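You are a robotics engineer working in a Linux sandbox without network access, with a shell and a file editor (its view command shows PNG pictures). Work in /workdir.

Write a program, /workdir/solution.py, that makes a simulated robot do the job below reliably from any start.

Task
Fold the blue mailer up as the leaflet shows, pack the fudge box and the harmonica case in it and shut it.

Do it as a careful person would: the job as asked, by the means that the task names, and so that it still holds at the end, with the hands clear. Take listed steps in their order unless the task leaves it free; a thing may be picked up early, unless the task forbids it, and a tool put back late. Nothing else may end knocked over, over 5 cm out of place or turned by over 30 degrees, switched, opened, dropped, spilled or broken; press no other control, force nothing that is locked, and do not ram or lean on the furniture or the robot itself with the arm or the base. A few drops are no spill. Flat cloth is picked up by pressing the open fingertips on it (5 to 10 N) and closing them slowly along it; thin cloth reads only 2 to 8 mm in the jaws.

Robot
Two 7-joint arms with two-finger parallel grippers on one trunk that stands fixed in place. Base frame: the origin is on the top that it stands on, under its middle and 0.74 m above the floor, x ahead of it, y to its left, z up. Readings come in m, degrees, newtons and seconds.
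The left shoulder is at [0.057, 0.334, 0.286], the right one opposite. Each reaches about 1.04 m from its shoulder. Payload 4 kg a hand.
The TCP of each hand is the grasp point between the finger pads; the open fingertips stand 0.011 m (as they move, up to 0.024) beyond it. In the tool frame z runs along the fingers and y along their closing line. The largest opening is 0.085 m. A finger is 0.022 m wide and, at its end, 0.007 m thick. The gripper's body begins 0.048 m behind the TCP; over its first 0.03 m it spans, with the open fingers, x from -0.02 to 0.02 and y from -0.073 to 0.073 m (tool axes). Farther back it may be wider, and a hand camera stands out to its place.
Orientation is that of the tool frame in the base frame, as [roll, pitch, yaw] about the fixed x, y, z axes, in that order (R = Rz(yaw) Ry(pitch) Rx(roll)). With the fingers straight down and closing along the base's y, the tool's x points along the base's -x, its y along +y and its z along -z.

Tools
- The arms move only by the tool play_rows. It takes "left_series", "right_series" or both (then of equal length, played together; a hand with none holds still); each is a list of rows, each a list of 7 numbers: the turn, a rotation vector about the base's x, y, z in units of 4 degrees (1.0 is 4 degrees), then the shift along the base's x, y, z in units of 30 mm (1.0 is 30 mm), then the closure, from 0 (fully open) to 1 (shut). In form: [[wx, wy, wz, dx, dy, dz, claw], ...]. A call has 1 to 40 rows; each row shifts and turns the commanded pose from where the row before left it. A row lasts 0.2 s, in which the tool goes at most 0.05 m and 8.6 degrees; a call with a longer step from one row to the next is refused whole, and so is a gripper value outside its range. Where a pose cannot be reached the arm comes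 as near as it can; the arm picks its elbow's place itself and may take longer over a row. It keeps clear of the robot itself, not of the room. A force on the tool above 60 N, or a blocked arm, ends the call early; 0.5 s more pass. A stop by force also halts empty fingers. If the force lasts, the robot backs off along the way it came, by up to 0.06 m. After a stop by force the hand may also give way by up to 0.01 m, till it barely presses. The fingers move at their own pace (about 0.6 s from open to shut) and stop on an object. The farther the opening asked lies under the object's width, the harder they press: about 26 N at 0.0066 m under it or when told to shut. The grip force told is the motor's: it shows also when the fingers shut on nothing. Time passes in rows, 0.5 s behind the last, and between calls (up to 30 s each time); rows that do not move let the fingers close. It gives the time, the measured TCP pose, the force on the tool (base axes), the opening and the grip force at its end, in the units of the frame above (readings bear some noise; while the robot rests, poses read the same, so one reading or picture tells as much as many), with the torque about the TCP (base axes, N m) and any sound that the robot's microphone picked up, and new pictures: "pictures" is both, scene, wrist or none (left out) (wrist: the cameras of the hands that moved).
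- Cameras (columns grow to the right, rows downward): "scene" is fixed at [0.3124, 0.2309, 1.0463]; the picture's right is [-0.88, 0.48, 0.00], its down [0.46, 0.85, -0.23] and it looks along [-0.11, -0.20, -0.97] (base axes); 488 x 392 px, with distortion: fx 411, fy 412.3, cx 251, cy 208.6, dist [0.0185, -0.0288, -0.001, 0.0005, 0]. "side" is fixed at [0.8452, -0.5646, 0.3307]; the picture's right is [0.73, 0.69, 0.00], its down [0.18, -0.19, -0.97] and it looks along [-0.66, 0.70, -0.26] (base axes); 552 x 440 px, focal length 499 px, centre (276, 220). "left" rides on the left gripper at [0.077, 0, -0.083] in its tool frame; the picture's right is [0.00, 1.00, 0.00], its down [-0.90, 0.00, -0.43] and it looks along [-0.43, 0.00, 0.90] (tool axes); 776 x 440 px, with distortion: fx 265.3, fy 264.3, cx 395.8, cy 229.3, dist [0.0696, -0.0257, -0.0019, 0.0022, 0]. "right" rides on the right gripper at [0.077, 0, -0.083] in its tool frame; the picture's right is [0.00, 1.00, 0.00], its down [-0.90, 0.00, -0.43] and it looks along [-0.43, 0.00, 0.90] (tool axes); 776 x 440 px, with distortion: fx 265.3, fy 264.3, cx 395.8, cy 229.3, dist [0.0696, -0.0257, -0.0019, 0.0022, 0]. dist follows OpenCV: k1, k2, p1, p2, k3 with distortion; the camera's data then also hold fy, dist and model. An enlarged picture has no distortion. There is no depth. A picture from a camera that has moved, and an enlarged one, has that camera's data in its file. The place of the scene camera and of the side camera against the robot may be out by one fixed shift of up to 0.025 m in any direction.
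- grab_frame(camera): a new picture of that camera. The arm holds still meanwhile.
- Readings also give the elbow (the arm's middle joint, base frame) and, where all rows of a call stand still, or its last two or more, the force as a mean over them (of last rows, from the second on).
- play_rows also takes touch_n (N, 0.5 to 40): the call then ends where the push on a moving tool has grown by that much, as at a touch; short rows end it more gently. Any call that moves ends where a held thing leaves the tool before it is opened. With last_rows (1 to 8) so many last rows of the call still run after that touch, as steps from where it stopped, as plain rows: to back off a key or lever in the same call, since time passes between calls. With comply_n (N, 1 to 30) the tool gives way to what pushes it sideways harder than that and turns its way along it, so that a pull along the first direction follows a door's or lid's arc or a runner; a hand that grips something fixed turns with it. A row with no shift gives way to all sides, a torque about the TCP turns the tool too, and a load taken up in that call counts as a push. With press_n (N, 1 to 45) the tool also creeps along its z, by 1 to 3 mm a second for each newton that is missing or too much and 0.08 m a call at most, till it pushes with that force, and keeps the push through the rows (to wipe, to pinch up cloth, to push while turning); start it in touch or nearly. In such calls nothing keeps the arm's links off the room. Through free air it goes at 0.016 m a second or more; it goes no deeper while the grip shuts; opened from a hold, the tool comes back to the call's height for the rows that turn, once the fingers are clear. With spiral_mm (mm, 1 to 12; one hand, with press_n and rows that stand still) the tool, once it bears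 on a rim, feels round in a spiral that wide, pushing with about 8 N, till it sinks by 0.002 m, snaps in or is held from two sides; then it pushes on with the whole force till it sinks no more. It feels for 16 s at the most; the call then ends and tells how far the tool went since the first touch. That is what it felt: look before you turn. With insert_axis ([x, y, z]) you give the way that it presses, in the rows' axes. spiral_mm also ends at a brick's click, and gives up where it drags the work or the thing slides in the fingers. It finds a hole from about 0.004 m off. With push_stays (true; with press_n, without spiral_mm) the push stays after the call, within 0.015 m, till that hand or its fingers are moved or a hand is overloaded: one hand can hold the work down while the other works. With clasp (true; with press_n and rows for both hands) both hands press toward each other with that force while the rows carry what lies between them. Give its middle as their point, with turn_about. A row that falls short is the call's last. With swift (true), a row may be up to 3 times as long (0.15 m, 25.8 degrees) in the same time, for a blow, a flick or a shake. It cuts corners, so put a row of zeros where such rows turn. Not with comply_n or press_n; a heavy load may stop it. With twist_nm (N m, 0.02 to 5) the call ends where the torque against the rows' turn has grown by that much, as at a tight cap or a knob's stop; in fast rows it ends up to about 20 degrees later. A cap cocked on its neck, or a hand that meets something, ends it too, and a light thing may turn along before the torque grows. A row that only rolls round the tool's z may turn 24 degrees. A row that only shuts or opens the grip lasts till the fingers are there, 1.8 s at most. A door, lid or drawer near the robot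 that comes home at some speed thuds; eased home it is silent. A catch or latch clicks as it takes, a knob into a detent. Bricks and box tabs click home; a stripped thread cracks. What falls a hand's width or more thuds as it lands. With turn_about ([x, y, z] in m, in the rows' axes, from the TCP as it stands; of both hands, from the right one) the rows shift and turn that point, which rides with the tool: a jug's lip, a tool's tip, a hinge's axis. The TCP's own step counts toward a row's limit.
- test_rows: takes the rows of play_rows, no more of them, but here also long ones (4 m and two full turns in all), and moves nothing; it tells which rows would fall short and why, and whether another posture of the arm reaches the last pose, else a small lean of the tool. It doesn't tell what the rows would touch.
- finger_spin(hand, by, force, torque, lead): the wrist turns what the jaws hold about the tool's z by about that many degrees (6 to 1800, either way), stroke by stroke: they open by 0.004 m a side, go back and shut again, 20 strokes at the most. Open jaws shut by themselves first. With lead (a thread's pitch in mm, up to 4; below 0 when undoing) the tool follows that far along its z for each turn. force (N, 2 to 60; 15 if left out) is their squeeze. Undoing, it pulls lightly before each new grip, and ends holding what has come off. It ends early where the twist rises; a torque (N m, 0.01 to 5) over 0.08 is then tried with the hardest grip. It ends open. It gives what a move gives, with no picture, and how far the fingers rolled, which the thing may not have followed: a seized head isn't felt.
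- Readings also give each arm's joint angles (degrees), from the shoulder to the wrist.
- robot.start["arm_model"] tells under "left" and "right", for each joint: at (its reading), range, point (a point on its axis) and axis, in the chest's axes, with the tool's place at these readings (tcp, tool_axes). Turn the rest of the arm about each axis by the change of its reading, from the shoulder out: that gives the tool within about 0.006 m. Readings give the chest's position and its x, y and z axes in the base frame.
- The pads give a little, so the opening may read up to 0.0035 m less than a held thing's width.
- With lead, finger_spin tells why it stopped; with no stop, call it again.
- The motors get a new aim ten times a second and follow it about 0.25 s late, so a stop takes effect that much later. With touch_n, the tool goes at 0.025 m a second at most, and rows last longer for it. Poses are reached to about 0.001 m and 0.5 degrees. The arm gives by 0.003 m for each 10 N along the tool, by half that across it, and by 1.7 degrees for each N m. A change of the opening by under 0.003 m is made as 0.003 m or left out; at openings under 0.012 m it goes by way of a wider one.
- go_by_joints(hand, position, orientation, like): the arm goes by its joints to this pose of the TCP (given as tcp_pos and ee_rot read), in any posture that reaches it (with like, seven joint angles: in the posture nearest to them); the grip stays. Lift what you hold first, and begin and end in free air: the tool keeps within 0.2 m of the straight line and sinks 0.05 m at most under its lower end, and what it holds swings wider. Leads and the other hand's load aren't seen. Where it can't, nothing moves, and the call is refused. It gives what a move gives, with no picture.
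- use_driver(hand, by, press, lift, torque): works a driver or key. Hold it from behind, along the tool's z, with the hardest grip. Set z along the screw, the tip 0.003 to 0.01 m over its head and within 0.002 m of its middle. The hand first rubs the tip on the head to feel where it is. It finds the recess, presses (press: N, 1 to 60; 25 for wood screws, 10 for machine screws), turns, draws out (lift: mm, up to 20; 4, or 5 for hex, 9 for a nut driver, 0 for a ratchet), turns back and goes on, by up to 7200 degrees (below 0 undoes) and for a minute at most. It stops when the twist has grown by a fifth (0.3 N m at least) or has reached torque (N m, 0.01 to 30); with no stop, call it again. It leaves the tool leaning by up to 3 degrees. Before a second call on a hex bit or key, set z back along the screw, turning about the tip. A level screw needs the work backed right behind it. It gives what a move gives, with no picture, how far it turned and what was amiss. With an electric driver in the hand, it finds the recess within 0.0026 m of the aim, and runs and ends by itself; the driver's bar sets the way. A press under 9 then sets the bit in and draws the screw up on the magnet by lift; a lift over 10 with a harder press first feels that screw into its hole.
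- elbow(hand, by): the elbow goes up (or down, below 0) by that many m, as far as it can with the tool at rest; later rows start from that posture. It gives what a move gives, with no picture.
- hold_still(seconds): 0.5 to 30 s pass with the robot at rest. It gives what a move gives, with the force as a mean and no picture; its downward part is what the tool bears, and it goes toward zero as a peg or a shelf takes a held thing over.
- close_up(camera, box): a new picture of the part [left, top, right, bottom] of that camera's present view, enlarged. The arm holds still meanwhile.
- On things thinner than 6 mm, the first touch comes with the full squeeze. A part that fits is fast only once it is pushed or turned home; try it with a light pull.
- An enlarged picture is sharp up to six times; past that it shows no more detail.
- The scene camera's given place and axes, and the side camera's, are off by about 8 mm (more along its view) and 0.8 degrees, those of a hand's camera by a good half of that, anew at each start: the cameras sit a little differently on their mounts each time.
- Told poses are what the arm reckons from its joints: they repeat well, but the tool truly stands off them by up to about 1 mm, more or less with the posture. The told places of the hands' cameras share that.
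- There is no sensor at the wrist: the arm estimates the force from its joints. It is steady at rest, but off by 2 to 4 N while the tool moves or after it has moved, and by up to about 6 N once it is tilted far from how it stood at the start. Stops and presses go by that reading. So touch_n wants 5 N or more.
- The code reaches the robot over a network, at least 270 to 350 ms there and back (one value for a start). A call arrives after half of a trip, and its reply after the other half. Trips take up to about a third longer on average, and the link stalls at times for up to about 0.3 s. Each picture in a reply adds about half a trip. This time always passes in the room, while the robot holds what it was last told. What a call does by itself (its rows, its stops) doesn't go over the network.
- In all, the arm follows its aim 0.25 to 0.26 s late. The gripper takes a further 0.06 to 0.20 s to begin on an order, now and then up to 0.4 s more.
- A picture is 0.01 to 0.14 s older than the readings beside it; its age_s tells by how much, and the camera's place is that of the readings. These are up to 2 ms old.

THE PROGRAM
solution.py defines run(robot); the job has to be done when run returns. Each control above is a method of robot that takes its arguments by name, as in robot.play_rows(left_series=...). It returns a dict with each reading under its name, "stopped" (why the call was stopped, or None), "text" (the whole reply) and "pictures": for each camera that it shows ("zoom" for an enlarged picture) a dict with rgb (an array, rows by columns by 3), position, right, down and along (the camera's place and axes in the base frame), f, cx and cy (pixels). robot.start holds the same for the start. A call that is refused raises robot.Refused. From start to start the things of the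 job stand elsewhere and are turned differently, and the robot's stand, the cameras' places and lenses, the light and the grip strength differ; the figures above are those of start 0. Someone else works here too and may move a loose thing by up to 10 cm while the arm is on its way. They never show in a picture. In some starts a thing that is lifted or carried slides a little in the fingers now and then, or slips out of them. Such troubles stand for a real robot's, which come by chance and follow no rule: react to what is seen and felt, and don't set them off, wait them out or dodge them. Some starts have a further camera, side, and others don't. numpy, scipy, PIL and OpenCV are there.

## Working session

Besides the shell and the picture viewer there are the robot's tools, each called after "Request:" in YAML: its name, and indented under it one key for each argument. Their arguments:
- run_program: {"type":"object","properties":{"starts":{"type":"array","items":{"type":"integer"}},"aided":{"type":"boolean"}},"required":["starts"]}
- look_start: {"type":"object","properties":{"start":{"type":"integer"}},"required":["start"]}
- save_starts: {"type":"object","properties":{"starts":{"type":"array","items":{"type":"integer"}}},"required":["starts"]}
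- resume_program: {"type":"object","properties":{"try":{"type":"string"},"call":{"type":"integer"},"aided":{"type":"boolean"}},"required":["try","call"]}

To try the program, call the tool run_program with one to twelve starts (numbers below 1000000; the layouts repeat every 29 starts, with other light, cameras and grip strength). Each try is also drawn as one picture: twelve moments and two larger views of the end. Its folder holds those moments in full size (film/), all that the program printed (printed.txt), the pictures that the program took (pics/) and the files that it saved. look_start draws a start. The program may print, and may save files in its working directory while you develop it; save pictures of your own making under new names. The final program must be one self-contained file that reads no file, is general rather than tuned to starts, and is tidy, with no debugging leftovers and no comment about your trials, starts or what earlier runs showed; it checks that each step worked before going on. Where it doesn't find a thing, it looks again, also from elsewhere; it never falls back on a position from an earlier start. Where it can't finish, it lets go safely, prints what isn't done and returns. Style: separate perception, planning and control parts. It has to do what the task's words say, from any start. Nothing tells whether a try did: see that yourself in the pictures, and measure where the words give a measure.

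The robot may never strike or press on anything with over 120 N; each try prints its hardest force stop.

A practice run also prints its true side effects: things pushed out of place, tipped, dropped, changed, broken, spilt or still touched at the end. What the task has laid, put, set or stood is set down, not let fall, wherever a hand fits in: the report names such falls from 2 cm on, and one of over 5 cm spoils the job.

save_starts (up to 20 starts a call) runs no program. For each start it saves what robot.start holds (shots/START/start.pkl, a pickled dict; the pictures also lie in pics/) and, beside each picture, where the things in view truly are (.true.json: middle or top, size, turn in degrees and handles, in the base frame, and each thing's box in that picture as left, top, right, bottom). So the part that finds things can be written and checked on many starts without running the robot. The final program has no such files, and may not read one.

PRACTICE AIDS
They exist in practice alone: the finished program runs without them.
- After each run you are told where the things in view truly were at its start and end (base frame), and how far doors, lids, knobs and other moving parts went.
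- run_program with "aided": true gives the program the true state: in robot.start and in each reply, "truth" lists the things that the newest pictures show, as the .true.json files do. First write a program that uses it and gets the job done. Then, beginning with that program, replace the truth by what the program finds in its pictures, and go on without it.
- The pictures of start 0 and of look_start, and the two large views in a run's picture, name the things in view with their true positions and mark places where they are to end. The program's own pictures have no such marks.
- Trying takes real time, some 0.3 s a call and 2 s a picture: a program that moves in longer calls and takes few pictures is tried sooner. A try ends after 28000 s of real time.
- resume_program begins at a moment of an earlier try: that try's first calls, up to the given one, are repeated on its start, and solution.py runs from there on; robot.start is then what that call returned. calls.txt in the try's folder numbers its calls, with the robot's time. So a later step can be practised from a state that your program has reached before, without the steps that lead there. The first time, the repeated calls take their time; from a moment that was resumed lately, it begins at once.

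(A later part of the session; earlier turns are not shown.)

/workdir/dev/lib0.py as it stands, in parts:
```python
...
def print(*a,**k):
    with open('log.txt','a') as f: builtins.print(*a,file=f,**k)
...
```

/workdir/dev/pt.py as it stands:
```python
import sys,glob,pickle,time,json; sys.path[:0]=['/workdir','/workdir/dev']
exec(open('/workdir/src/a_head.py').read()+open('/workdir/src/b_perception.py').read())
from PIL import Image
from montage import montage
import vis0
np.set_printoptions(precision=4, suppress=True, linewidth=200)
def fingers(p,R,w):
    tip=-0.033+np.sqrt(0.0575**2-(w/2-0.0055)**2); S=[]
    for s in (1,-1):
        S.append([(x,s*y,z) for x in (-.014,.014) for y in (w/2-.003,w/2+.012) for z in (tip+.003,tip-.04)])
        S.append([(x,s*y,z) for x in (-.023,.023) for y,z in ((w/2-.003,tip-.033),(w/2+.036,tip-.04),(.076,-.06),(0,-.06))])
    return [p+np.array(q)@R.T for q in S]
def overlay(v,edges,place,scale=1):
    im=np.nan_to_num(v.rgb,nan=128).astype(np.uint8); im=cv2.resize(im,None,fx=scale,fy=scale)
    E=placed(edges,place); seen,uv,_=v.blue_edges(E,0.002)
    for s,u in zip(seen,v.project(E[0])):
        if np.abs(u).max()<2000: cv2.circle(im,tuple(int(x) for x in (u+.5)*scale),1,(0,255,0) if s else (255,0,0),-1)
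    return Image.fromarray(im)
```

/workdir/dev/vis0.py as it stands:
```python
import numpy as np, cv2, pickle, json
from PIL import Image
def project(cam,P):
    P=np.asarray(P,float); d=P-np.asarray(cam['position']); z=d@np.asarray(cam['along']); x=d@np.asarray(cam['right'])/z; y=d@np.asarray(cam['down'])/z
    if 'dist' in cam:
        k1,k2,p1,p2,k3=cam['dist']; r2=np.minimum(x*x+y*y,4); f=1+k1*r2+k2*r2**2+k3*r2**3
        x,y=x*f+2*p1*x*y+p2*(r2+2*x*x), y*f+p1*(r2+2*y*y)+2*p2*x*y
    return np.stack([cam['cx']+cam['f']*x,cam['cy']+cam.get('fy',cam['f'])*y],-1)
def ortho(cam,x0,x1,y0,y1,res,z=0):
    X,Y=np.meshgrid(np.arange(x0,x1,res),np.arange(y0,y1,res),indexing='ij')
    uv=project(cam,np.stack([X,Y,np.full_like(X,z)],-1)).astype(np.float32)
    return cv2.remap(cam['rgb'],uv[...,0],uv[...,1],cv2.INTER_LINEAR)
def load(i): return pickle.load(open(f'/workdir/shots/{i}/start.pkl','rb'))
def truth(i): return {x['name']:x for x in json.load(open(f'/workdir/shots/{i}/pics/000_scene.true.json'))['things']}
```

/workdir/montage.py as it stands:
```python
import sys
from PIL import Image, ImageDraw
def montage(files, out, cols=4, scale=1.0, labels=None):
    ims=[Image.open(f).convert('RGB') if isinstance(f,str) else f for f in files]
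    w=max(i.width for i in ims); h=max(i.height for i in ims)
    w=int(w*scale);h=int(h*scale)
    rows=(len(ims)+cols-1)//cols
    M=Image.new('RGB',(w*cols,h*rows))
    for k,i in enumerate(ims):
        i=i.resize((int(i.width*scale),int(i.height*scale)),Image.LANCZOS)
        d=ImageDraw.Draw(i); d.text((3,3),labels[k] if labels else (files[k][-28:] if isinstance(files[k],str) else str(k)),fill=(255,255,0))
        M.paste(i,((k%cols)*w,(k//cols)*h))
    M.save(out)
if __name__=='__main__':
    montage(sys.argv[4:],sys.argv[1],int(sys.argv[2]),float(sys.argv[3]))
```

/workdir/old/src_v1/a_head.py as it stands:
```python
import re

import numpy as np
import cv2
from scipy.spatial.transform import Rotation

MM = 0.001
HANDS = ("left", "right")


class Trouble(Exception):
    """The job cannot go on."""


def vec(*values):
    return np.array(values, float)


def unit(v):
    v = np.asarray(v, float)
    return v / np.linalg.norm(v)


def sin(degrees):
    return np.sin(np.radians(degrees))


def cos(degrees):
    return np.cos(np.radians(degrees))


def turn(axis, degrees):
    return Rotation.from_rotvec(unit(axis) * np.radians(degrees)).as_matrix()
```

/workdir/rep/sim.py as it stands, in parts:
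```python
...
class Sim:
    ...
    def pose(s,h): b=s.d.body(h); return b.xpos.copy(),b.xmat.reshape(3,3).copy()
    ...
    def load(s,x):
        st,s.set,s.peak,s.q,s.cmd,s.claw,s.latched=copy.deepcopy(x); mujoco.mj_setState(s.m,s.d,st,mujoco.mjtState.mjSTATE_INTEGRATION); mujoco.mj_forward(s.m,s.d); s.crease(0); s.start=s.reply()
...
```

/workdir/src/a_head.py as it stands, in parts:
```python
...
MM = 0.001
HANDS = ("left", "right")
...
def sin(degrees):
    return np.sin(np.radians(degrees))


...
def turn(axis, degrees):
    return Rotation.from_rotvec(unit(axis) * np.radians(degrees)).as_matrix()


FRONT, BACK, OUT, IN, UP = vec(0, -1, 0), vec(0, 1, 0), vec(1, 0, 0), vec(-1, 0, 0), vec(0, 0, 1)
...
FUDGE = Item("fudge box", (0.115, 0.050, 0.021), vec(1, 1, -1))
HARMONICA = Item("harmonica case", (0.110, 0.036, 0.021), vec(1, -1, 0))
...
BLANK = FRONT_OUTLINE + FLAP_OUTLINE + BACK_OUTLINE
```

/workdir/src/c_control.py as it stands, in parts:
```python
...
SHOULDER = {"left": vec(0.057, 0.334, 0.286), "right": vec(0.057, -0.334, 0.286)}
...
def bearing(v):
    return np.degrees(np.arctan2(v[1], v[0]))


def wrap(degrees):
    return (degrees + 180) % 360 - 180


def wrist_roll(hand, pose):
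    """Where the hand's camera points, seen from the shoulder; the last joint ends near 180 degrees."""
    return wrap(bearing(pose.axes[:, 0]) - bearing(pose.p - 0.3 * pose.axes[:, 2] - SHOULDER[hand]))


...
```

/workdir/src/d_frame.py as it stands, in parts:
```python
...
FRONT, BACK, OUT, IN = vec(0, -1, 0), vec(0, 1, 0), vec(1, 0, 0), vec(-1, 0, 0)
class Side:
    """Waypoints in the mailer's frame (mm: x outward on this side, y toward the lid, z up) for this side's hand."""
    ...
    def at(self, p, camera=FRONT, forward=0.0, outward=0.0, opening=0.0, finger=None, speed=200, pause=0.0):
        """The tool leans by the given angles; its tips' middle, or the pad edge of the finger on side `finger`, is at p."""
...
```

View /workdir/start0/pics/000_scene.png

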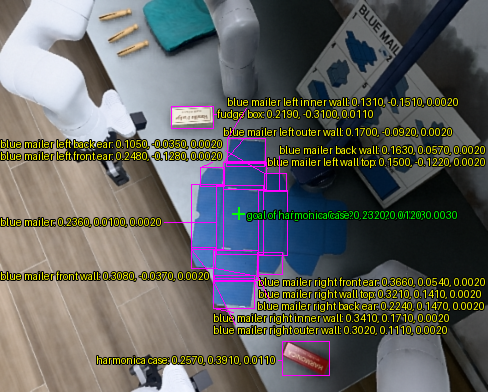

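```bash
cd /workdir && cat > /tmp/lay.py <<'E'
exec(open('/workdir/dev/pt.py').read())
ims=[]
for n in range(29):
    T=vis0.truth(n); S=vis0.load(n)
    m=T['blue mailer']; f=T.get('fudge box'); h=T.get('harmonica case')
    for cam in ('left','right','side'):
        try:
            TT={x['name']:x for x in json.load(open(f'/workdir/shots/{n}/pics/000_{cam}.true.json'))['things']}
            f=f or TT.get('fudge box'); h=h or TT.get('harmonica case')
        except FileNotFoundError: pass
    g=lambda t:(None if t is None else (t['centre'][0],t['centre'][1],round(t['yaw'])))
    print(n,g(m),g(f),g(h),'side' in S['pictures'],[np.round(S[k+'_tcp_pos'],2).tolist() for k in HANDS])
    im=np.full((330,460,3),255,np.uint8); sc=400
    px=lambda p:np.round(np.stack([230-np.asarray(p)[...,1]*sc,230-np.asarray(p)[...,0]*sc],-1)).astype(np.int32)
    o=vis0.ortho(S['pictures']['scene'],-0.25,0.575,-0.575,0.575,1/sc)[::-1,::-1]; im=np.ascontiguousarray(o[:330,:460])
    B=np.array(BLANK+[(-x,y) for x,y in BLANK[::-1]])*MM
    cv2.polylines(im,[px(B@turn(UP,90)[:2,:2].T+(0.27,0.01))],True,(255,255,0),1)
    for t in (f,h):
        if t: 
            q=np.array([(1,1),(1,-1),(-1,-1),(-1,1)])*np.array(t['size'][:2])/2; cv2.polylines(im,[px(q@turn(UP,t['yaw'])[:2,:2].T+t['centre'][:2])],True,(0,255,0),1)
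    ims.append(Image.fromarray(im))
montage(ims[:15],'/workdir/v/a.png',5,0.8,[str(i) for i in range(15)]); montage(ims[15:],'/workdir/v/b.png',5,0.8,[str(i) for i in range(15,29)])
E
python3 /tmp/lay.py
```

```text
0 (0.236, 0.01, 57) (0.219, -0.31, -24) (0.257, 0.391, -53) True [[0.52, 0.29, 0.3], [0.43, -0.17, 0.26]]
1 (0.2, 0.124, 95) (0.138, -0.212, -21) (0.255, 0.435, 45) True [[0.39, 0.58, 0.34], [0.37, 0.06, 0.24]]
2 (0.226, 0.034, 107) (0.174, -0.298, -90) (0.246, 0.406, -93) True [[0.46, 0.37, 0.25], [0.37, -0.08, 0.33]]
3 (0.205, -0.025, 116) (0.17, -0.403, -115) (0.196, 0.25, -13) True [[0.37, 0.07, 0.33], [0.54, -0.37, 0.25]]
4 (0.162, 0.117, 116) (0.123, -0.216, -155) (0.204, 0.455, -137) True [[0.06, 0.8, 0.26], [0.37, 0.06, 0.3]]
5 (0.211, -0.019, 114) (0.257, -0.307, 29) (0.288, 0.268, 4) True [[0.52, 0.16, 0.25], [0.48, -0.25, 0.25]]
6 (0.166, 0.154, 88) (0.069, -0.172, -34) (0.257, 0.479, 123) True [[0.41, 0.59, 0.34], [0.37, 0.06, 0.25]]
7 (0.237, 0.097, 119) (0.227, -0.32, 112) (0.208, 0.441, -16) True [[0.43, 0.46, 0.29], [0.38, -0.01, 0.26]]
8 (0.26, 0.055, 119) (0.211, -0.35, -89) (0.283, 0.412, 75) True [[0.47, 0.28, 0.25], [0.44, -0.12, 0.34]]
9 (0.223, 0.097, 97) (0.072, -0.207, -32) (0.255, 0.404, 96) True [[0.37, 0.5, 0.33], [0.37, 0.05, 0.24]]
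10 (0.257, 0.104, 83) (0.096, -0.209, 55) (0.18, 0.355, 180) True [[0.42, 0.46, 0.34], [0.37, -0.03, 0.3]]
11 (0.164, 0.186, 82) (0.012, -0.136, 157) (0.202, 0.479, -42) True [[0.06, 0.8, 0.3], [0.37, 0.06, 0.33]]
12 (0.217, -0.021, 88) (0.185, -0.355, 39) (0.286, 0.326, 147) True [[0.43, 0.16, 0.3], [0.45, -0.3, 0.24]]
13 (0.177, 0.138, 81) (0.066, -0.151, -65) (0.21, 0.475, 119) True [[0.45, 0.52, 0.34], [0.37, 0.05, 0.34]]
14 (0.26, -0.041, 75) (0.268, -0.342, -63) (0.229, 0.325, 113) True [[0.44, 0.15, 0.26], [0.49, -0.23, 0.26]]
15 (0.167, -0.111, 81) (0.181, -0.385, -15) (0.008, 0.172, 94) True [[0.37, -0.06, 0.28], [0.47, -0.54, 0.32]]
16 (0.155, 0.077, 102) (0.198, -0.301, -93) (0.219, 0.339, -155) True [[0.46, 0.36, 0.29], [0.45, -0.08, 0.31]]
17 (0.214, -0.032, 101) (0.225, -0.379, -129) (0.254, 0.284, -138) True [[0.45, 0.08, 0.23], [0.45, -0.3, 0.26]]
18 (0.207, 0.123, 93) (0.04, -0.151, -2) (0.22, 0.429, 171) True [[0.45, 0.64, 0.24], [0.37, 0.04, 0.25]]
19 (0.242, 0.064, 95) (0.004, -0.212, 74) (0.236, 0.364, 4) True [[0.48, 0.45, 0.25], [0.38, -0.0, 0.32]]
20 (0.24, -0.023, 116) (0.219, -0.389, 14) (0.191, 0.364, 167) True [[0.44, 0.11, 0.3], [0.4, -0.22, 0.29]]
21 (0.109, 0.151, 88) (0.102, -0.195, 158) (0.004, 0.445, -157) True [[0.41, 0.45, 0.28], [0.37, 0.05, 0.29]]
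22 (0.262, -0.09, 105) (0.247, -0.449, 115) (0.114, 0.152, -84) True [[0.38, -0.0, 0.25], [0.42, -0.57, 0.32]]
23 (0.239, 0.071, 63) (0.18, -0.206, 165) (0.285, 0.414, 97) True [[0.43, 0.45, 0.29], [0.46, -0.04, 0.26]]
24 (0.218, -0.027, 125) (0.258, -0.375, -7) (0.317, 0.238, -92) True [[0.44, 0.12, 0.26], [0.43, -0.34, 0.33]]
25 (0.21, -0.049, 82) (0.206, -0.41, -134) (0.08, 0.219, 40) True [[0.38, 0.0, 0.26], [0.52, -0.52, 0.25]]
26 (0.213, -0.065, 96) (0.195, -0.4, 70) (0.257, 0.363, -174) True [[0.44, 0.12, 0.34], [0.47, -0.28, 0.31]]
27 (0.239, 0.013, 128) (0.271, -0.32, 84) (0.277, 0.397, 91) True [[0.52, 0.31, 0.27], [0.44, -0.15, 0.25]]
28 (0.238, 0.068, 70) (0.256, -0.297, 102) (0.165, 0.432, 134) True [[0.16, 0.79, 0.27], [0.38, -0.02, 0.29]]
```

View /workdir/v/a.png

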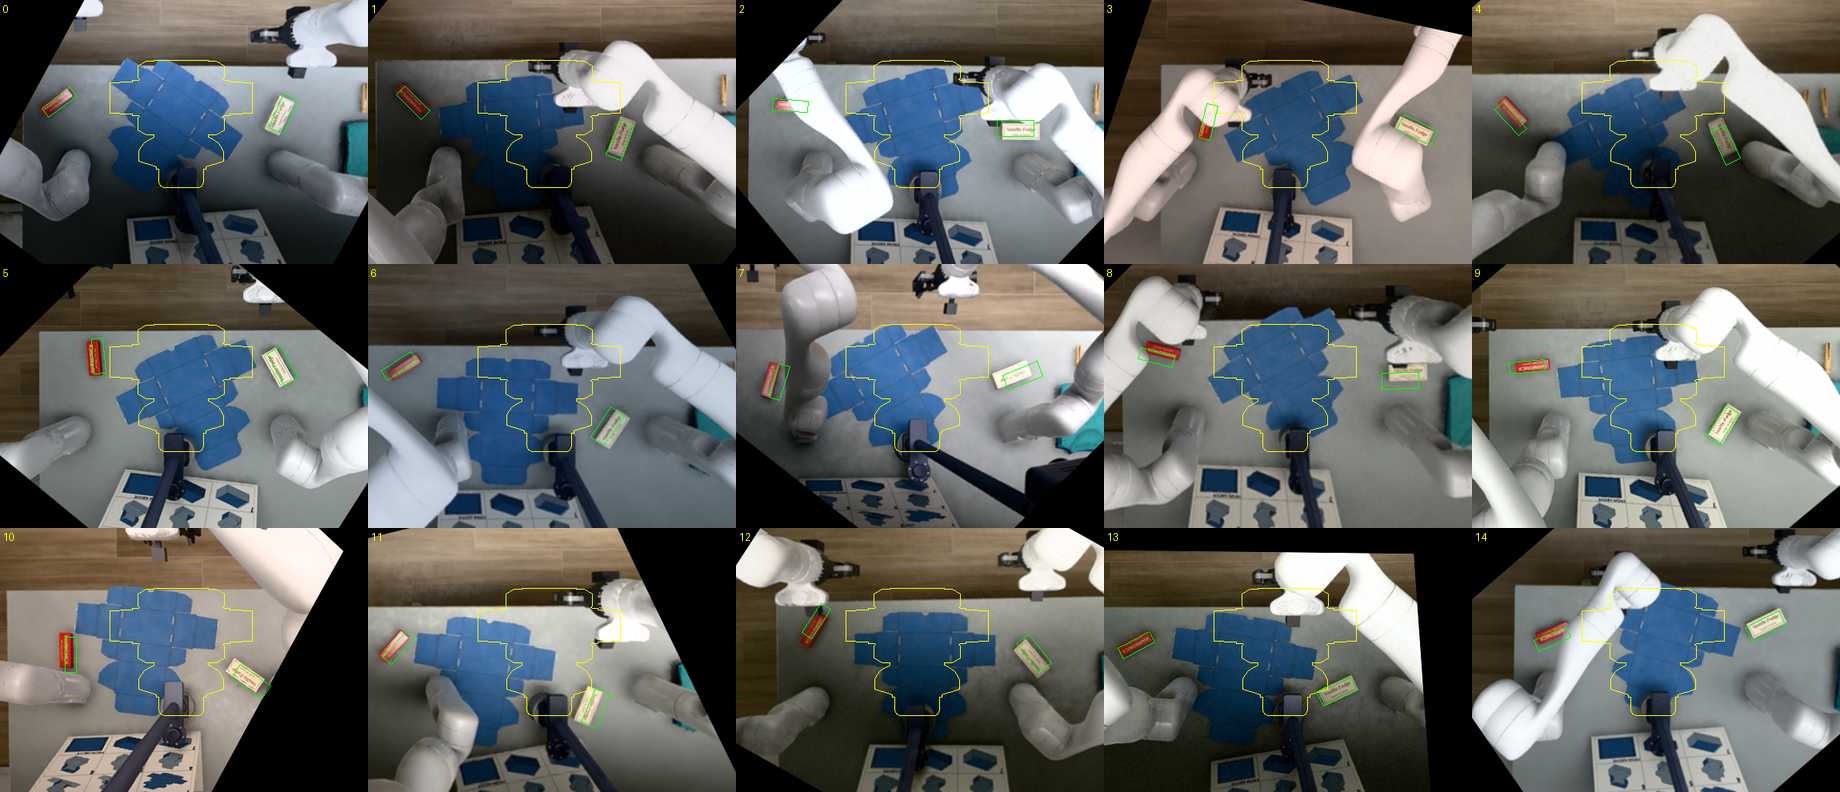

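View /workdir/v/b.png

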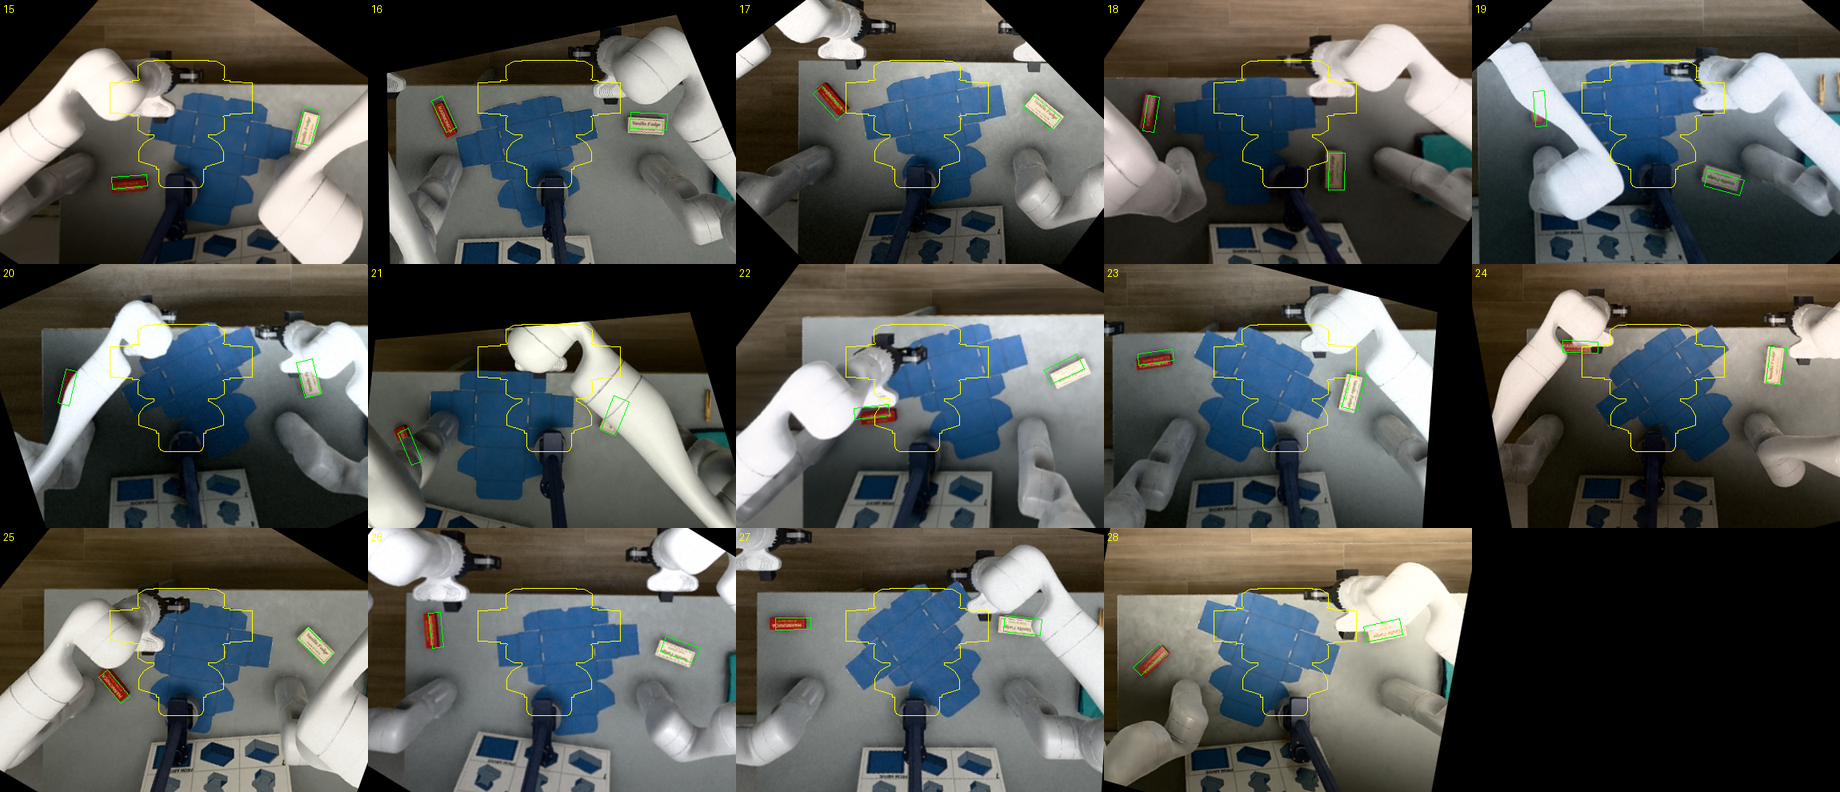

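```bash
cd /workdir && grep -l test_rows dev/*.py old/* -r 2>/dev/null; grep -h -i "test_rows\|would fall\|posture" runs/*/calls.txt runs/*/log.txt runs/*/printed.txt 2>/dev/null | cut -c1-400 | head -20; ls runs/045_start12; head -5 runs/045_start12/calls.txt | cut -c1-300; cat runs/045_start12/log.txt | cut -c1-170 | head -50
```

```text
aims.txt
calls.txt
film
film.png
log.txt
pics
printed.txt
solution.py
z01_steady.png
z02_behind.png
z03_45.png
z04_folded.png
z05_entered.png
z06_shut.png
z07_let_go.png
z08_end.png
1 0.2 s grab_frame
2 0.6 s grab_frame
3 5.9 s play_rows
4 12.5 s play_rows
5 14.9 s play_rows
aims restored
start t=455 M=262,9,2/89/0 LFE=90 LIW=96 LLW=100 LOW=90 LWT=84 lid=-18 RFE=90 RIW=90 RLW=100 ROW=90 RWT=89 TF=59 l[1,-2,0] r[0,0,-1]
steady t=459 M=262,9,2/89/0 BW=89 FW=90 l[3,2,20] r[-1,0,-1]
behind t=464 M=262,9,2/89/0 lid=-20 TF=66 l[3,2,19] r[2,1,1]
45 t=469 M=262,9,2/89/0 lid=49 TF=59 l[3,2,18] r[2,1,0]
folded t=472 M=262,9,2/89/0 lid=51 TF=113 l[3,2,18] r[4,2,1]
entered t=474 M=262,9,2/89/0 lid=65 TF=115 l[3,3,18] r[-1,4,4]
shut t=481 M=263,8,2/89/0 lid=91 TF=89 l[3,4,16] r[1,0,1]
let go t=483 M=263,8,2/89/0 BW=91 l[3,4,16] r[2,2,-2]
end t=490 M=263,8,2/89/0 FW=89 LFE=90 LIW=96 LLW=100 LWT=83 lid=91 RFE=90 RIW=90 RLW=100 ROW=90 RWT=89 TF=89 l[3,-1,0] r[2,2,-2]
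== done shut calls 19
```

```bash
cd /workdir && for r in 036 037 038 040 041 042 043 044; do echo "== $r"; grep -v "TXT" runs/${r}_start12/log.txt | cut -c1-150 | head -70; done | head -190
```

```text
== 036
aims restored
start t=194 M=274,10,2/90/0 BW=76 FW=77 LFE=-5 RBE=90 RFE=90 RIW=123 ROW=90 RWT=46 l[0,-6,7] r[-4,-1,35]
leaned t=197 M=269,12,2/93/0 BW=77 FW=78 LFE=-5 RBE=90 RFE=90 RIW=123 ROW=90 RWT=43 l[13,-2,8] r[-3,0,34]
     opening 0.0192 grip 14.9 tcp [0.2736, 0.0923, 0.0509]
z20 t=200 M=269,12,2/93/0 BW=78 FW=78 LFE=-5 RBE=90 RFE=90 RIW=122 ROW=90 RWT=47 l[8,0,10] r[-3,0,34]
     opening 0.0183 grip 8.0 tcp [0.2692, 0.0928, 0.0437]
z15 t=202 M=269,12,2/93/0 BW=79 FW=78 LFE=-5 RBE=90 RFE=90 RIW=122 ROW=90 RWT=49 l[4,0,10] r[-3,0,34]
     opening 0.0171 grip 5.2 tcp [0.2677, 0.0934, 0.0379]
z10 t=204 M=269,12,2/93/0 BW=79 FW=79 LFE=-5 RBE=90 RFE=90 RIW=122 ROW=90 RWT=49 l[4,1,19] r[-3,-1,33]
     opening 0.0177 grip 6.3 tcp [0.2678, 0.0931, 0.0361]
z6 t=206 M=269,12,2/93/0 BW=79 FW=79 LFE=-5 RBE=90 RFE=90 RIW=122 ROW=90 RWT=50 l[3,2,28] r[-3,-1,34]
     opening 0.0177 grip 5.2 tcp [0.2682, 0.0933, 0.0353]
pinch t=210 M=269,12,2/93/0 BW=80 FW=80 LFE=-5 RBE=90 RFE=90 RIW=122 ROW=90 RWT=57 l[4,6,26] r[-3,-1,33]
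     opening 0.0099 grip 34.4 tcp [0.2681, 0.0962, 0.0346]
free t=215 M=269,12,2/93/0 BW=79 LFE=-5 RFE=86 RIW=72 ROW=52 RWT=32 l[2,0,-1] r[-1,-2,33]
     opening 0.0303 grip 0.0 tcp [0.3061, 0.0941, 0.13]
== done seat2 calls 17
== 037
aims restored
start t=210 M=269,12,2/93/0 BW=80 FW=80 LFE=-5 RBE=90 RFE=90 RIW=122 ROW=90 RWT=58 l[3,6,24] r[-3,-1,34]
lower t=213 M=269,12,2/93/0 BW=80 FW=80 LFE=-5 RBE=90 RFE=90 RIW=120 ROW=90 RWT=60 l[4,8,34] r[-3,-1,34]
     opening 0.0096 grip 33.8 tcp [0.2685, 0.0966, 0.0346]
lower t=215 M=269,12,2/93/0 BW=81 FW=81 LFE=-5 RBE=90 RFE=90 RIW=117 ROW=90 RWT=63 l[0,2,45] r[-3,0,33]
     opening 0.0099 grip 34.6 tcp [0.2687, 0.0966, 0.0338]
   STOP stopped in row 3 (right hand): the held thing left the tool; the commanded pose is now the
behind t=221 M=266,15,2/90/0 BW=91 FW=81 LBE=36 RBE=90 RFE=90 RIW=116 ROW=90 RWT=64 l[2,8,5] r[1,-3,9]
     opening 0.0093 grip 33.0 tcp [0.2689, 0.0997, 0.0337]
back t=224 M=266,13,2/91/0 BW=91 FW=81 LBE=49 RBE=90 RFE=90 RIW=116 ROW=90 RWT=64 l[1,5,3] r[0,0,6]
     opening 0.0093 grip 32.6 tcp [0.2692, 0.098, 0.0337]
front t=230 M=266,10,2/91/0 BW=89 FW=81 LBE=20 LFE=-5 RBE=90 RFE=90 RIW=116 ROW=90 RWT=64 l[2,0,4] r[1,2,-2]
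     opening 0.0093 grip 32.5 tcp [0.269, 0.0953, 0.0341]
front t=233 M=264,11,2/90/0 BW=89 FW=82 LBE=20 LFE=-5 RBE=90 RFE=90 RIW=116 ROW=90 RWT=64 l[1,0,5] r[4,2,0]
     opening 0.0093 grip 32.2 tcp [0.2689, 0.0959, 0.034]
free t=240 M=304,28,65/90/26 BW=81 FW=81 LFE=-5 LOW=2 RBE=89 RFE=89 RIW=104 ROW=88 RWT=48 l[2,0,0] r[1,2,0]
     opening 0.0303 grip 0.8 tcp [0.2988, 0.0956, 0.1324]
== done seat3 calls 20
== 038
aims restored
start t=215 M=269,12,2/93/0 BW=81 FW=81 LFE=-5 RBE=90 RFE=90 RIW=116 ROW=90 RWT=63 l[0,2,45] r[-3,0,33]
loose t=219 M=269,11,2/92/0 BW=81 FW=81 LFE=-5 RBE=90 RFE=90 RIW=116 ROW=90 RWT=61 l[4,0,3] r[-2,-1,32]
     opening 0.0135 grip 0.4 tcp [0.2697, 0.0968, 0.0346]
in t=221 M=269,11,2/92/0 BW=81 FW=82 LFE=-5 RBE=91 RFE=90 RIW=108 ROW=91 RWT=68 l[1,14,42] r[-2,-1,31]
     opening 0.0135 grip 0.4 tcp [0.2697, 0.0955, 0.0324]
in t=223 M=269,11,2/92/0 BW=82 FW=82 LFE=-5 RBE=91 RFE=91 RIW=108 ROW=90 RWT=69 l[2,20,42] r[-2,0,32]
     opening 0.0135 grip 0.0 tcp [0.2697, 0.095, 0.0324]
down t=225 M=269,11,2/92/0 BW=82 FW=82 LFE=-5 RBE=92 RFE=92 RIW=108 ROW=91 RWT=69 l[2,19,49] r[-2,-1,31]
     opening 0.0135 grip 0.6 tcp [0.27, 0.0944, 0.0323]
out t=228 M=269,11,2/92/0 BW=82 FW=82 LFE=-5 RBE=92 RFE=92 RIW=108 ROW=91 RWT=69 l[2,7,48] r[-2,-1,31]
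     opening 0.0135 grip 0.1 tcp [0.2701, 0.0945, 0.0322]
shut t=231 M=269,11,2/92/0 BW=82 FW=82 LFE=-5 RBE=90 RFE=90 RIW=107 ROW=90 RWT=73 l[0,10,41] r[-1,-1,30]
     opening 0.0105 grip 35.5 tcp [0.2702, 0.0959, 0.0322]
loose t=234 M=269,11,2/92/0 BW=83 FW=83 LFE=-5 RBE=90 RFE=90 RIW=93 ROW=90 RWT=87 l[3,7,45] r[-2,-1,31]
     opening 0.0141 grip 0.0 tcp [0.27, 0.0945, 0.0309]
down t=236 M=269,11,2/92/0 BW=84 FW=84 LFE=-5 RBE=90 RFE=90 RIW=91 ROW=90 RWT=89 l[2,6,48] r[-1,-1,31]
     opening 0.0141 grip 0.2 tcp [0.2701, 0.0943, 0.0304]
shut t=240 M=269,11,2/92/0 BW=85 FW=88 LFE=-5 RBE=90 RFE=90 RIW=88 ROW=90 RWT=93 l[2,10,52] r[-1,-1,31]
     opening 0.0105 grip 32.1 tcp [0.2704, 0.0958, 0.0301]
open t=244 M=269,11,2/92/0 BW=85 FW=88 LFE=-5 RBE=90 RFE=90 RIW=86 ROW=90 RWT=94 l[6,3,12] r[-1,-1,32]
     opening 0.0399 grip 0.1 tcp [0.2689, 0.0951, 0.032]
free t=247 M=269,11,2/92/0 BW=85 LFE=-5 LLW=-2 RFE=90 RIW=86 ROW=90 RWT=93 l[2,0,0] r[-1,-1,32]
     opening 0.0399 grip 0.0 tcp [0.2961, 0.0938, 0.1274]
== done seat4 calls 25
== 040
aims restored
start t=198 M=273,9,2/90/0 BW=72 LBE=87 LFE=85 RBE=86 RFE=89 l[3,0,30] r[1,1,-2]
   STOP stopped in row 3 (left hand): the held thing left the tool; the commanded pose is now the 
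reseat t=202 M=273,9,2/90/0 FW=71 l[-2,1,30] r[0,1,-2]
== done reseat calls 6
tapped t=207 M=273,9,2/90/0  l[-2,0,30] r[1,4,-2]
== done tap calls 8
65 t=214 M=273,10,2/90/0 LIW=59 LWT=5 l[-2,0,30] r[-1,-6,9]
let go t=216 M=273,10,2/90/0 LIW=27 LWT=0 l[-2,0,30] r[1,2,0]
90 t=220 M=273,10,2/90/0 LIW=67 LOW=9 LWT=12 l[-2,0,30] r[0,0,-1]
pinched t=223 M=273,10,2/90/0 LIW=70 LWT=10 l[-2,0,30] r[-1,6,0]
raised t=229 M=273,10,4/90/2 LBE=88 LFE=88 LIW=5 LOW=87 LWT=-3 ROW=2 l[-2,0,30] r[1,-1,-3]
free t=233 M=273,9,2/90/0 LFE=85 LIW=27 LWT=1 ROW=-0 l[-2,1,30] r[0,1,-2]
swept t=237 M=273,9,2/90/0 LBE=104 LFE=103 LIW=63 LOW=94 LWT=12 l[-2,1,29] r[1,1,2]
caught t=239 M=273,9,2/90/0 LBE=89 LFE=89 LIW=115 LOW=90 LWT=10 l[-2,1,30] r[0,4,2]
down t=243 M=273,9,2/90/0 LIW=120 LWT=28 l[-2,1,29] r[0,4,22]
     opening 0.0327 grip 11.5 tcp [ 0.2599 -0.0646  0.0544]
shut t=247 M=273,9,2/90/0 LIW=116 LWT=44 l[-2,1,29] r[-1,12,34]
     opening 0.0252 grip 29.0 tcp [ 0.2602 -0.0685  0.0466]
w13 z11 t=250 M=273,9,2/90/0 LWT=49 l[-2,1,29] r[-1,9,36]
     opening 0.0213 grip 29.6 tcp [ 0.2605 -0.0706  0.045 ]
w9 z9 t=252 M=273,9,2/90/0 BW=74 LWT=51 l[-2,1,29] r[0,8,36]
     opening 0.0204 grip 27.0 tcp [ 0.2606 -0.0709  0.043 ]
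w0 z7 t=254 M=273,9,2/90/0 LIW=113 LWT=44 l[-2,1,29] r[-3,12,36]
     opening 0.0303 grip 34.8 tcp [ 0.2601 -0.0672  0.0406]
w13 z5 t=257 M=273,9,2/90/0  l[-2,1,30] r[-2,13,37]
     opening 0.0297 grip 35.4 tcp [ 0.2601 -0.0675  0.0403]
w9 z3 t=259 M=273,9,2/90/0 BW=75 LWT=46 l[-2,1,29] r[-1,11,44]
     opening 0.0288 grip 32.7 tcp [ 0.2602 -0.0677  0.0399]
w0 z3 t=261 M=273,9,2/90/0  l[-2,1,29] r[-5,10,40]
     opening 0.0279 grip 29.6 tcp [ 0.2603 -0.0681  0.0395]
w13 z3 t=264 M=274,9,2/90/0 LWT=48 l[-2,1,28] r[-4,11,35]
     opening 0.0264 grip 32.0 tcp [ 0.2607 -0.0688  0.0392]
w9 z1 t=266 M=274,9,2/90/0  l[-2,1,28] r[-6,9,40]
     opening 0.0252 grip 28.7 tcp [ 0.2609 -0.0693  0.0385]
w0 z1 t=268 M=274,9,2/90/0 BW=77 LWT=51 l[-2,0,28] r[-4,8,38]
     opening 0.024 grip 30.7 tcp [ 0.2615 -0.0699  0.0374]
TROUBLE no click
== 041
aims restored
start t=198 M=273,9,2/90/0 BW=72 LBE=87 LFE=85 RBE=86 RFE=89 l[3,0,30] r[1,1,-2]
   STOP stopped in row 3 (left hand): the held thing left the tool; the commanded pose is now the 
reseat t=202 M=273,9,2/90/0 FW=71 l[-2,1,30] r[0,1,-2]
== done reseat calls 6
Y38 z66 t=206 M=273,9,2/90/0 BW=73 LBE=87 LFE=85 RBE=86 RFE=89 l[-2,0,30] r[0,3,2]
Y38 z61 t=208 M=273,9,2/90/0 BW=76 LBE=87 LFE=85 RBE=86 RFE=89 l[-2,0,30] r[4,2,10]
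Y38 z56 t=209 M=273,9,2/90/0 BW=80 LBE=89 LFE=85 RBE=86 RFE=89 l[-2,0,29] r[8,1,17]
up t=212 M=273,9,2/90/0 BW=72 FW=71 LBE=86 LFE=85 RBE=86 RFE=89 l[-2,0,30] r[1,2,-1]
Y-25 z66 t=216 M=273,9,2/90/0 BW=72 FW=72 LBE=86 LFE=86 RBE=86 RFE=89 l[-2,0,30] r[-2,1,6]
Y-25 z61 t=217 M=273,9,2/90/0 BW=72 FW=73 LBE=86 LFE=86 RBE=86 RFE=89 l[-2,0,29] r[-5,2,16]
Y-25 z56 t=219 M=273,9,2/90/0 BW=72 FW=77 LBE=86 LFE=87 RBE=86 RFE=89 l[-2,0,30] r[-9,0,26]
up t=222 M=273,9,2/90/0 BW=72 FW=73 LBE=86 LFE=84 RBE=86 RFE=89 l[-2,0,30] r[1,2,-2]
== done tapx calls 26
== 042
aims restored
start t=198 M=273,9,2/90/0 BW=72 LBE=87 LFE=85 RBE=86 RFE=89 l[3,0,30] r[1,1,-2]
   STOP stopped in row 3 (left hand): the held thing left the tool; the commanded pose is now the 
reseat t=202 M=273,9,2/90/0 FW=71 l[-2,1,30] r[0,1,-2]
== done reseat calls 6
back ear t=207 M=273,9,2/90/0 BW=87 LBE=90 l[-2,0,29] r[-3,2,10]
front ear t=212 M=273,9,2/90/0 BW=79 FW=88 LBE=87 LFE=90 l[-2,0,29] r[2,3,8]
open t=216 M=273,9,2/90/0 FW=83 LFE=85 l[-2,0,29] r[0,1,-2]
both t=219 M=273,9,2/90/0 BW=93 FW=93 LBE=90 LFE=90 l[-2,0,29] r[0,-1,29]
     opening 0.0027 grip 29.9 tcp [ 0.2773 -0.0757  0.032 ]
   STOP stopped in row 3 (left hand): the held thing left the tool; the commanded pose is now the 
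swapped t=223 M=273,9,2/90/0  l[0,0,0] r[0,-1,30]
65 t=230 M=273,9,2/90/0 RIW=58 RWT=5 l[-1,6,11] r[0,-2,31]
let go t=232 M=273,9,2/90/0 RIW=27 RWT=0 l[2,-1,1] r[0,-2,30]
90 t=235 M=273,9,2/90/0 RIW=68 ROW=8 RWT=12 l[2,1,0] r[0,-2,31]
pinched t=239 M=273,9,2/90/0 RIW=72 RWT=10 l[1,-3,0] r[0,-1,30]
raised t=244 M=273,4,3/91/1 LBE=94 LFE=94 LOW=2 RBE=89 RIW=10 RLW=-3 ROW=83 RWT=-4 l[2,2,-3] r[-1,-7,26]
free t=248 M=273,6,2/91/0 RIW=34 RLW=2 ROW=40 RWT=1 l[2,-1,-2] r[0,-3,22]
swept t=253 M=273,6,2/90/0 RIW=78 RLW=-3 ROW=83 RWT=12 l[3,1,3] r[1,-4,25]
caught t=255 M=273,6,2/90/0 RIW=118 RLW=2 ROW=85 l[2,-1,5] r[0,-4,24]
down t=258 M=273,6,2/90/0 LBE=92 RIW=137 RLW=8 ROW=88 RWT=0 l[0,1,53] r[1,-4,24]
     opening 0.0336 grip 17.4 tcp [0.2592 0.0813 0.0663]
shut t=262 M=273,6,2/90/0 LFE=92 RIW=122 RLW=2 ROW=90 RWT=57 l[4,-5,13] r[1,-4,24]
     opening 0.0093 grip 34.7 tcp [0.2599 0.0911 0.0379]
w13 z6 t=264 M=273,6,2/90/0 RIW=106 RWT=70 l[1,-2,30] r[1,-4,25]
     opening 0.0141 grip 3.0 tcp [0.2604 0.0901 0.0358]
w9 z2 t=266 M=273,6,2/90/0  l[0,-1,40] r[0,-4,24]
     opening 0.0129 grip 14.7 tcp [0.2607 0.09   0.0355]
w0 z2 t=269 M=273,6,2/90/0 RIW=110 l[3,1,43] r[0,-4,23]
     opening 0.0096 grip 34.3 tcp [0.2606 0.0914 0.0355]
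w13 z2 t=271 M=273,6,2/90/0  l[1,1,37] r[0,-4,24]
     opening 0.0132 grip 0.0 tcp [0.2613 0.0911 0.0351]
w9 z0 t=273 M=273,7,2/90/0  l[1,0,39] r[0,-4,22]
     opening 0.0105 grip 5.0 tcp [0.2612 0.0911 0.0351]
w0 z0 t=276 M=273,7,2/90/0  l[1,2,42] r[0,-3,22]
     opening 0.0096 grip 28.4 tcp [0.2614 0.0915 0.035 ]
w13 z0 t=278 M=273,7,2/90/0 LOW=0 RIW=108 l[0,1,42] r[-1,-3,22]
     opening 0.0132 grip 0.1 tcp [0.2614 0.0914 0.0349]
w9 z0 t=281 M=273,7,2/90/0  l[1,1,39] r[0,-3,23]
     opening 0.0099 grip 4.2 tcp [0.2616 0.0913 0.0348]
w0 z0 t=283 M=273,7,2/90/0 RIW=106 RWT=75 l[1,1,41] r[0,-3,22]
     opening 0.0096 grip 29.7 tcp [0.2616 0.0918 0.0343]
TROUBLE no click
== 043
aims restored
start t=198 M=273,9,2/90/0 BW=72 LBE=87 LFE=85 RBE=86 RFE=89 l[3,0,30] r[1,1,-2]
   STOP stopped in row 3 (left hand): the held thing left the tool; the commanded pose is now the 
reseat t=202 M=273,9,2/90/0 FW=71 l[-2,1,30] r[0,1,-2]
== done reseat calls 6
back ear t=207 M=273,9,2/90/0 BW=87 LBE=90 l[-2,0,29] r[-3,2,10]
front ear t=212 M=273,9,2/90/0 BW=79 FW=88 LBE=87 LFE=90 l[-2,0,29] r[2,3,8]
open t=216 M=273,9,2/90/0 FW=83 LFE=85 l[-2,0,29] r[1,2,-1]
both t=219 M=273,9,2/90/0 BW=86 FW=88 LBE=90 LFE=90 l[-2,0,29] r[1,0,22]
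     opening 0.0027 grip 29.9 tcp [ 0.277  -0.0756  0.0288]
   STOP stopped in row 3 (left hand): the held thing left the tool; the commanded pose is now the 
swapped t=222 M=274,9,2/90/0  l[1,0,0] r[1,1,24]
65 t=229 M=273,8,2/90/0 RIW=57 RWT=5 l[0,7,9] r[1,0,25]
let go t=231 M=273,8,2/90/0 RIW=26 RWT=0 l[2,-1,2] r[2,0,25]
90 t=235 M=274,8,2/90/0 RIW=67 ROW=9 RWT=12 l[2,1,-1] r[1,0,24]
pinched t=238 M=274,8,2/90/0 RIW=71 RWT=10 l[1,-5,0] r[1,0,25]
raised t=244 M=274,9,4/90/2 LOW=2 RBE=89 RIW=5 ROW=87 RWT=-3 l[2,1,-3] r[0,-1,25]
free t=247 M=274,9,2/90/0 LOW=0 RIW=28 ROW=45 RWT=1 l[1,0,-1] r[0,2,24]
swept t=252 M=274,9,2/90/0 RIW=68 ROW=90 RWT=13 l[4,2,3] r[0,2,23]
caught t=254 M=274,9,2/90/0 RIW=117 ROW=86 RWT=10 l[4,-2,3] r[1,2,26]
down t=258 M=274,9,2/90/0 RIW=139 ROW=90 RWT=14 l[2,1,7] r[0,1,26]
     opening 0.0303 grip 2.0 tcp [0.2598 0.084  0.0474]
shut t=261 M=274,9,2/90/0 RIW=121 RWT=58 l[4,1,15] r[0,2,25]
     opening 0.0093 grip 34.7 tcp [0.2601 0.0939 0.0382]
w13 z6 t=264 M=274,9,2/90/0 RIW=92 RWT=89 l[2,1,25] r[0,1,24]
     opening 0.0132 grip 1.0 tcp [0.2606 0.092  0.0341]
w0 z6 t=266 M=274,9,2/90/0  l[3,4,25] r[0,1,25]
     opening 0.0096 grip 34.9 tcp [0.2608 0.094  0.0341]
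```

```bash
cd /workdir && cat > /tmp/ik.py <<'E'
exec(open('/workdir/dev/pt.py').read())
sys.path.insert(0,'/workdir/rep'); from kin import Arm, segdist
exec(open('/workdir/src/c_control.py').read()+open('/workdir/src/d_frame.py').read())
A={h:Arm(h) for h in HANDS}
def nat(h,pose):
    w=pose.p-0.3*pose.axes[:,2]-SHOULDER[h]; best=None
    for j7 in (-120,0,120):
        q,e=A[h].ik(pose.p,pose.axes,np.radians([-bearing(w),15,0,120,0,45,j7]),80)
        if e<1e-3:
            c=abs(q[2])+abs(q[4])*.3
            if best is None or c<best[0]: best=(c,q)
    return None if best is None else np.round(np.degrees(best[1])).astype(int).tolist()
if __name__=='__main__':
  for h,s in (('left',1),('right',-1)):
    S=Side((0.27,0,90),s); print(h,nat(h,S.at((140,0,340),camera=FRONT,forward=10,opening=85)),nat(h,S.at((160,20,240),camera=IN,opening=85)),nat(h,S.at((130,0,200),camera=OUT,opening=85)))
  for n in range(29):
    T={}
    for cam in ('scene','left','right','side'):
        try: T.update({x['name']:x for x in json.load(open(f'/workdir/shots/{n}/pics/000_{cam}.true.json'))['things']})
        except FileNotFoundError: pass
    for it,h in ((FUDGE,'right'),(HARMONICA,'left')):
        t=T[it.name]; out=[]
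        for d in (0,180):
            S=Side((*t['centre'][:2],t['yaw']+d),1)
            for lean in range(0,66,3):
                P=S.at((0,0,3+11*sin(lean)),camera=OUT,outward=lean,opening=60)
                if np.linalg.norm(P.p-0.3*P.axes[:,2]-SHOULDER[h])>0.258: break
            else: continue
            cam=OUT if lean<=27 else IN
            P=S.at((0,0,3+11*sin(lean)),camera=cam,outward=lean,opening=60); out.append((lean,round(wrap(t['yaw']+d)),round(wrist_roll(h,P)),nat(h,P)))
        out.sort(key=lambda o:o[0]); print(n,h[0],t['centre'][:2],*[o for o in out if o[0]<=out[0][0]+12])
E
python3 /tmp/ik.py
```

```text
left [39, 2, 4, 97, -6, 89, -35] [35, -3, -6, 121, 0, 62, 49] [46, 5, 3, 121, 0, 54, -133]
right [1, 4, -37, 96, -4, 89, -37] [-60, -28, -70, 119, -27, 73, 91] [-72, -23, -92, 120, -27, 62, -97]
0 r [0.219, -0.31] (21, -24, -19, [-6, 36, 0, 140, -15, 25, -3])
0 l [0.257, 0.391] (18, -53, -48, [11, 35, 9, 142, 30, 18, 21])
1 r [0.138, -0.212] (36, -21, 147, [47, 56, 52, 143, -59, 63, -138])
1 l [0.255, 0.435] (9, 45, 15, [-32, 33, -1, 139, -6, 17, -8])
2 r [0.174, -0.298] (39, 90, -154, [71, 46, 9, 141, 21, 30, -174])
2 l [0.246, 0.406] (18, 87, 46, [-48, 35, -7, 141, -27, 19, -18])
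3 r [0.17, -0.403] (42, -115, 150, [-133, 94, -82, 138, 60, 69, 69]) (48, 65, -149, [49, 55, 19, 141, 19, 28, -167])
3 l [0.196, 0.25] (18, -13, 11, [22, 35, -1, 142, -7, 21, -4])
4 r [0.123, -0.216] (27, 25, -17, [-3, 71, -73, 139, 60, 60, -94])
4 l [0.204, 0.455] (12, 43, 3, [-42, 33, 0, 142, -1, 18, 0])
5 r [0.257, -0.307] (12, 29, 16, [2, 34, -13, 140, 30, 21, -15])
5 l [0.288, 0.268] (3, 4, 19, [13, 32, -1, 143, -2, 9, -16])
6 r [0.069, -0.172] (27, 146, 32, [-20, -70, -101, 139, -57, 56, 108])
6 l [0.257, 0.479] (12, 123, 72, [-58, 33, -7, 141, -37, 12, -34]) (18, -57, -71, [-4, 35, 13, 142, 46, 14, 28])
7 r [0.227, -0.32] (30, -68, 142, [8, 55, 59, 142, -62, 66, -140])
7 l [0.208, 0.441] (18, -16, -34, [-14, 34, 6, 142, 21, 20, 15])
8 r [0.211, -0.35] (39, -89, 145, [-102, 90, -81, 138, 61, 64, 66]) (45, 91, -143, [67, 52, 16, 142, 30, 27, -174])
8 l [0.283, 0.412] (6, 75, 50, [-28, 32, -2, 141, -19, 11, -30])
9 r [0.072, -0.207] (36, 148, -154, None)
9 l [0.255, 0.404] (21, 96, 51, [-53, 36, -9, 141, -34, 20, -17])
10 r [0.096, -0.209] (27, 55, -8, [18, 73, -75, 138, 60, 66, -87])
10 l [0.18, 0.355] (27, 0, -4, [-5, 39, 1, 140, 4, 28, 2])
11 r [0.012, -0.136] (15, 157, 39, None)
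11 l [0.202, 0.479] (30, -42, 130, [3, 41, 16, 141, 37, 22, -164]) (33, 138, -129, [-103, 44, -19, 140, -33, 22, 162])
12 r [0.185, -0.355] (30, 39, -158, [25, 40, 11, 141, 11, 27, -167])
12 l [0.286, 0.326] (6, -33, -27, [6, 32, 2, 142, 10, 12, 18])
13 r [0.066, -0.151] (15, 115, 19, [-93, -34, 175, 142, 26, 20, -2])
13 l [0.21, 0.475] (21, 119, 51, [-76, 36, -9, 141, -33, 20, -17])
14 r [0.268, -0.342] (15, -63, -45, [-17, 34, 4, 141, -37, 20, -6])
14 l [0.229, 0.325] (27, -67, -35, [37, 39, 7, 141, 26, 26, 10])
15 r [0.181, -0.385] (24, -15, 4, [-11, 37, 12, 141, -10, 27, 17])
15 l [0.008, 0.172] (18, -86, 13, [98, 35, -2, 141, -8, 22, -6])
16 r [0.198, -0.301] (36, 87, -149, [63, 44, 9, 141, 26, 29, -174])
16 l [0.219, 0.339] (21, 25, 14, [-14, 36, -2, 139, -8, 25, -4])
17 r [0.225, -0.379] (27, 51, 36, [14, 39, -1, 140, 36, 28, 0])
17 l [0.254, 0.284] (15, 42, 41, [-7, 34, -6, 142, -22, 17, -18])
18 r [0.04, -0.151] (30, 178, -135, None) (42, -2, 136, [49, 49, 12, 141, -57, 43, -161])
18 l [0.22, 0.429] (15, -9, -28, [-16, 33, 4, 142, 16, 19, 14])
19 r [0.004, -0.212] (27, 74, -19, [48, 70, -72, 140, 60, 57, -96])
19 l [0.236, 0.364] (15, 4, -4, [-8, 34, 1, 141, 2, 21, 3])
20 r [0.219, -0.389] (18, 14, 21, [-11, 35, -4, 141, 24, 23, -2])
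20 l [0.191, 0.364] (24, -13, -13, [1, 37, 3, 142, 10, 25, 5])
21 r [0.102, -0.195] (39, 158, -145, None) (45, -22, 146, [44, 62, 48, 142, -59, 68, -136])
21 l [0.004, 0.445] (45, -157, -152, [-145, 59, 42, 140, -55, 62, -139]) (48, 23, 152, [-36, 55, 21, 140, 12, 30, -161])
22 r [0.247, -0.449] (9, -65, -28, [-85, 67, -78, 139, 74, 62, -110])
22 l [0.114, 0.152] (15, -84, -8, [77, 34, 1, 140, 4, 21, 4])
23 r [0.18, -0.206] (24, -15, -36, [-3, 42, -31, 140, 13, 22, -52])
23 l [0.285, 0.414] (9, 97, 67, [-36, 32, -5, 142, -31, 11, -35])
24 r [0.258, -0.375] (12, -7, 3, [-7, 33, 6, 140, -6, 20, 12])
24 l [0.317, 0.238] (0, -92, -72, [22, 32, 4, 139, -12, 9, 85]) (0, 88, 108, [19, 32, -1, 139, 3, 9, -110])
25 r [0.206, -0.41] (30, 46, -142, [14, 40, 8, 142, 31, 26, -172])
25 l [0.08, 0.219] (36, -140, 157, [125, 44, 9, 141, 15, 30, -171])
26 r [0.195, -0.4] (39, -110, 145, [-123, 88, -79, 138, 61, 61, 66]) (45, 70, -144, [48, 52, 18, 142, 27, 27, -170])
26 l [0.257, 0.363] (12, 6, -2, [-9, 33, 1, 140, 1, 19, 2])
27 r [0.271, -0.32] (21, 84, 55, [-16, 71, -77, 141, 75, 84, -34])
27 l [0.277, 0.397] (15, 91, 57, [-41, 34, -7, 141, -32, 16, -25])
28 r [0.256, -0.297] (30, -78, 129, [10, 55, 58, 143, -68, 68, -149]) (33, 102, -130, [61, 42, 12, 142, 45, 25, -174])
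28 l [0.165, 0.432] (42, -46, 146, [27, 50, 20, 141, 20, 27, -164]) (45, 134, -147, [-120, 55, -25, 138, -9, 29, 154])
```

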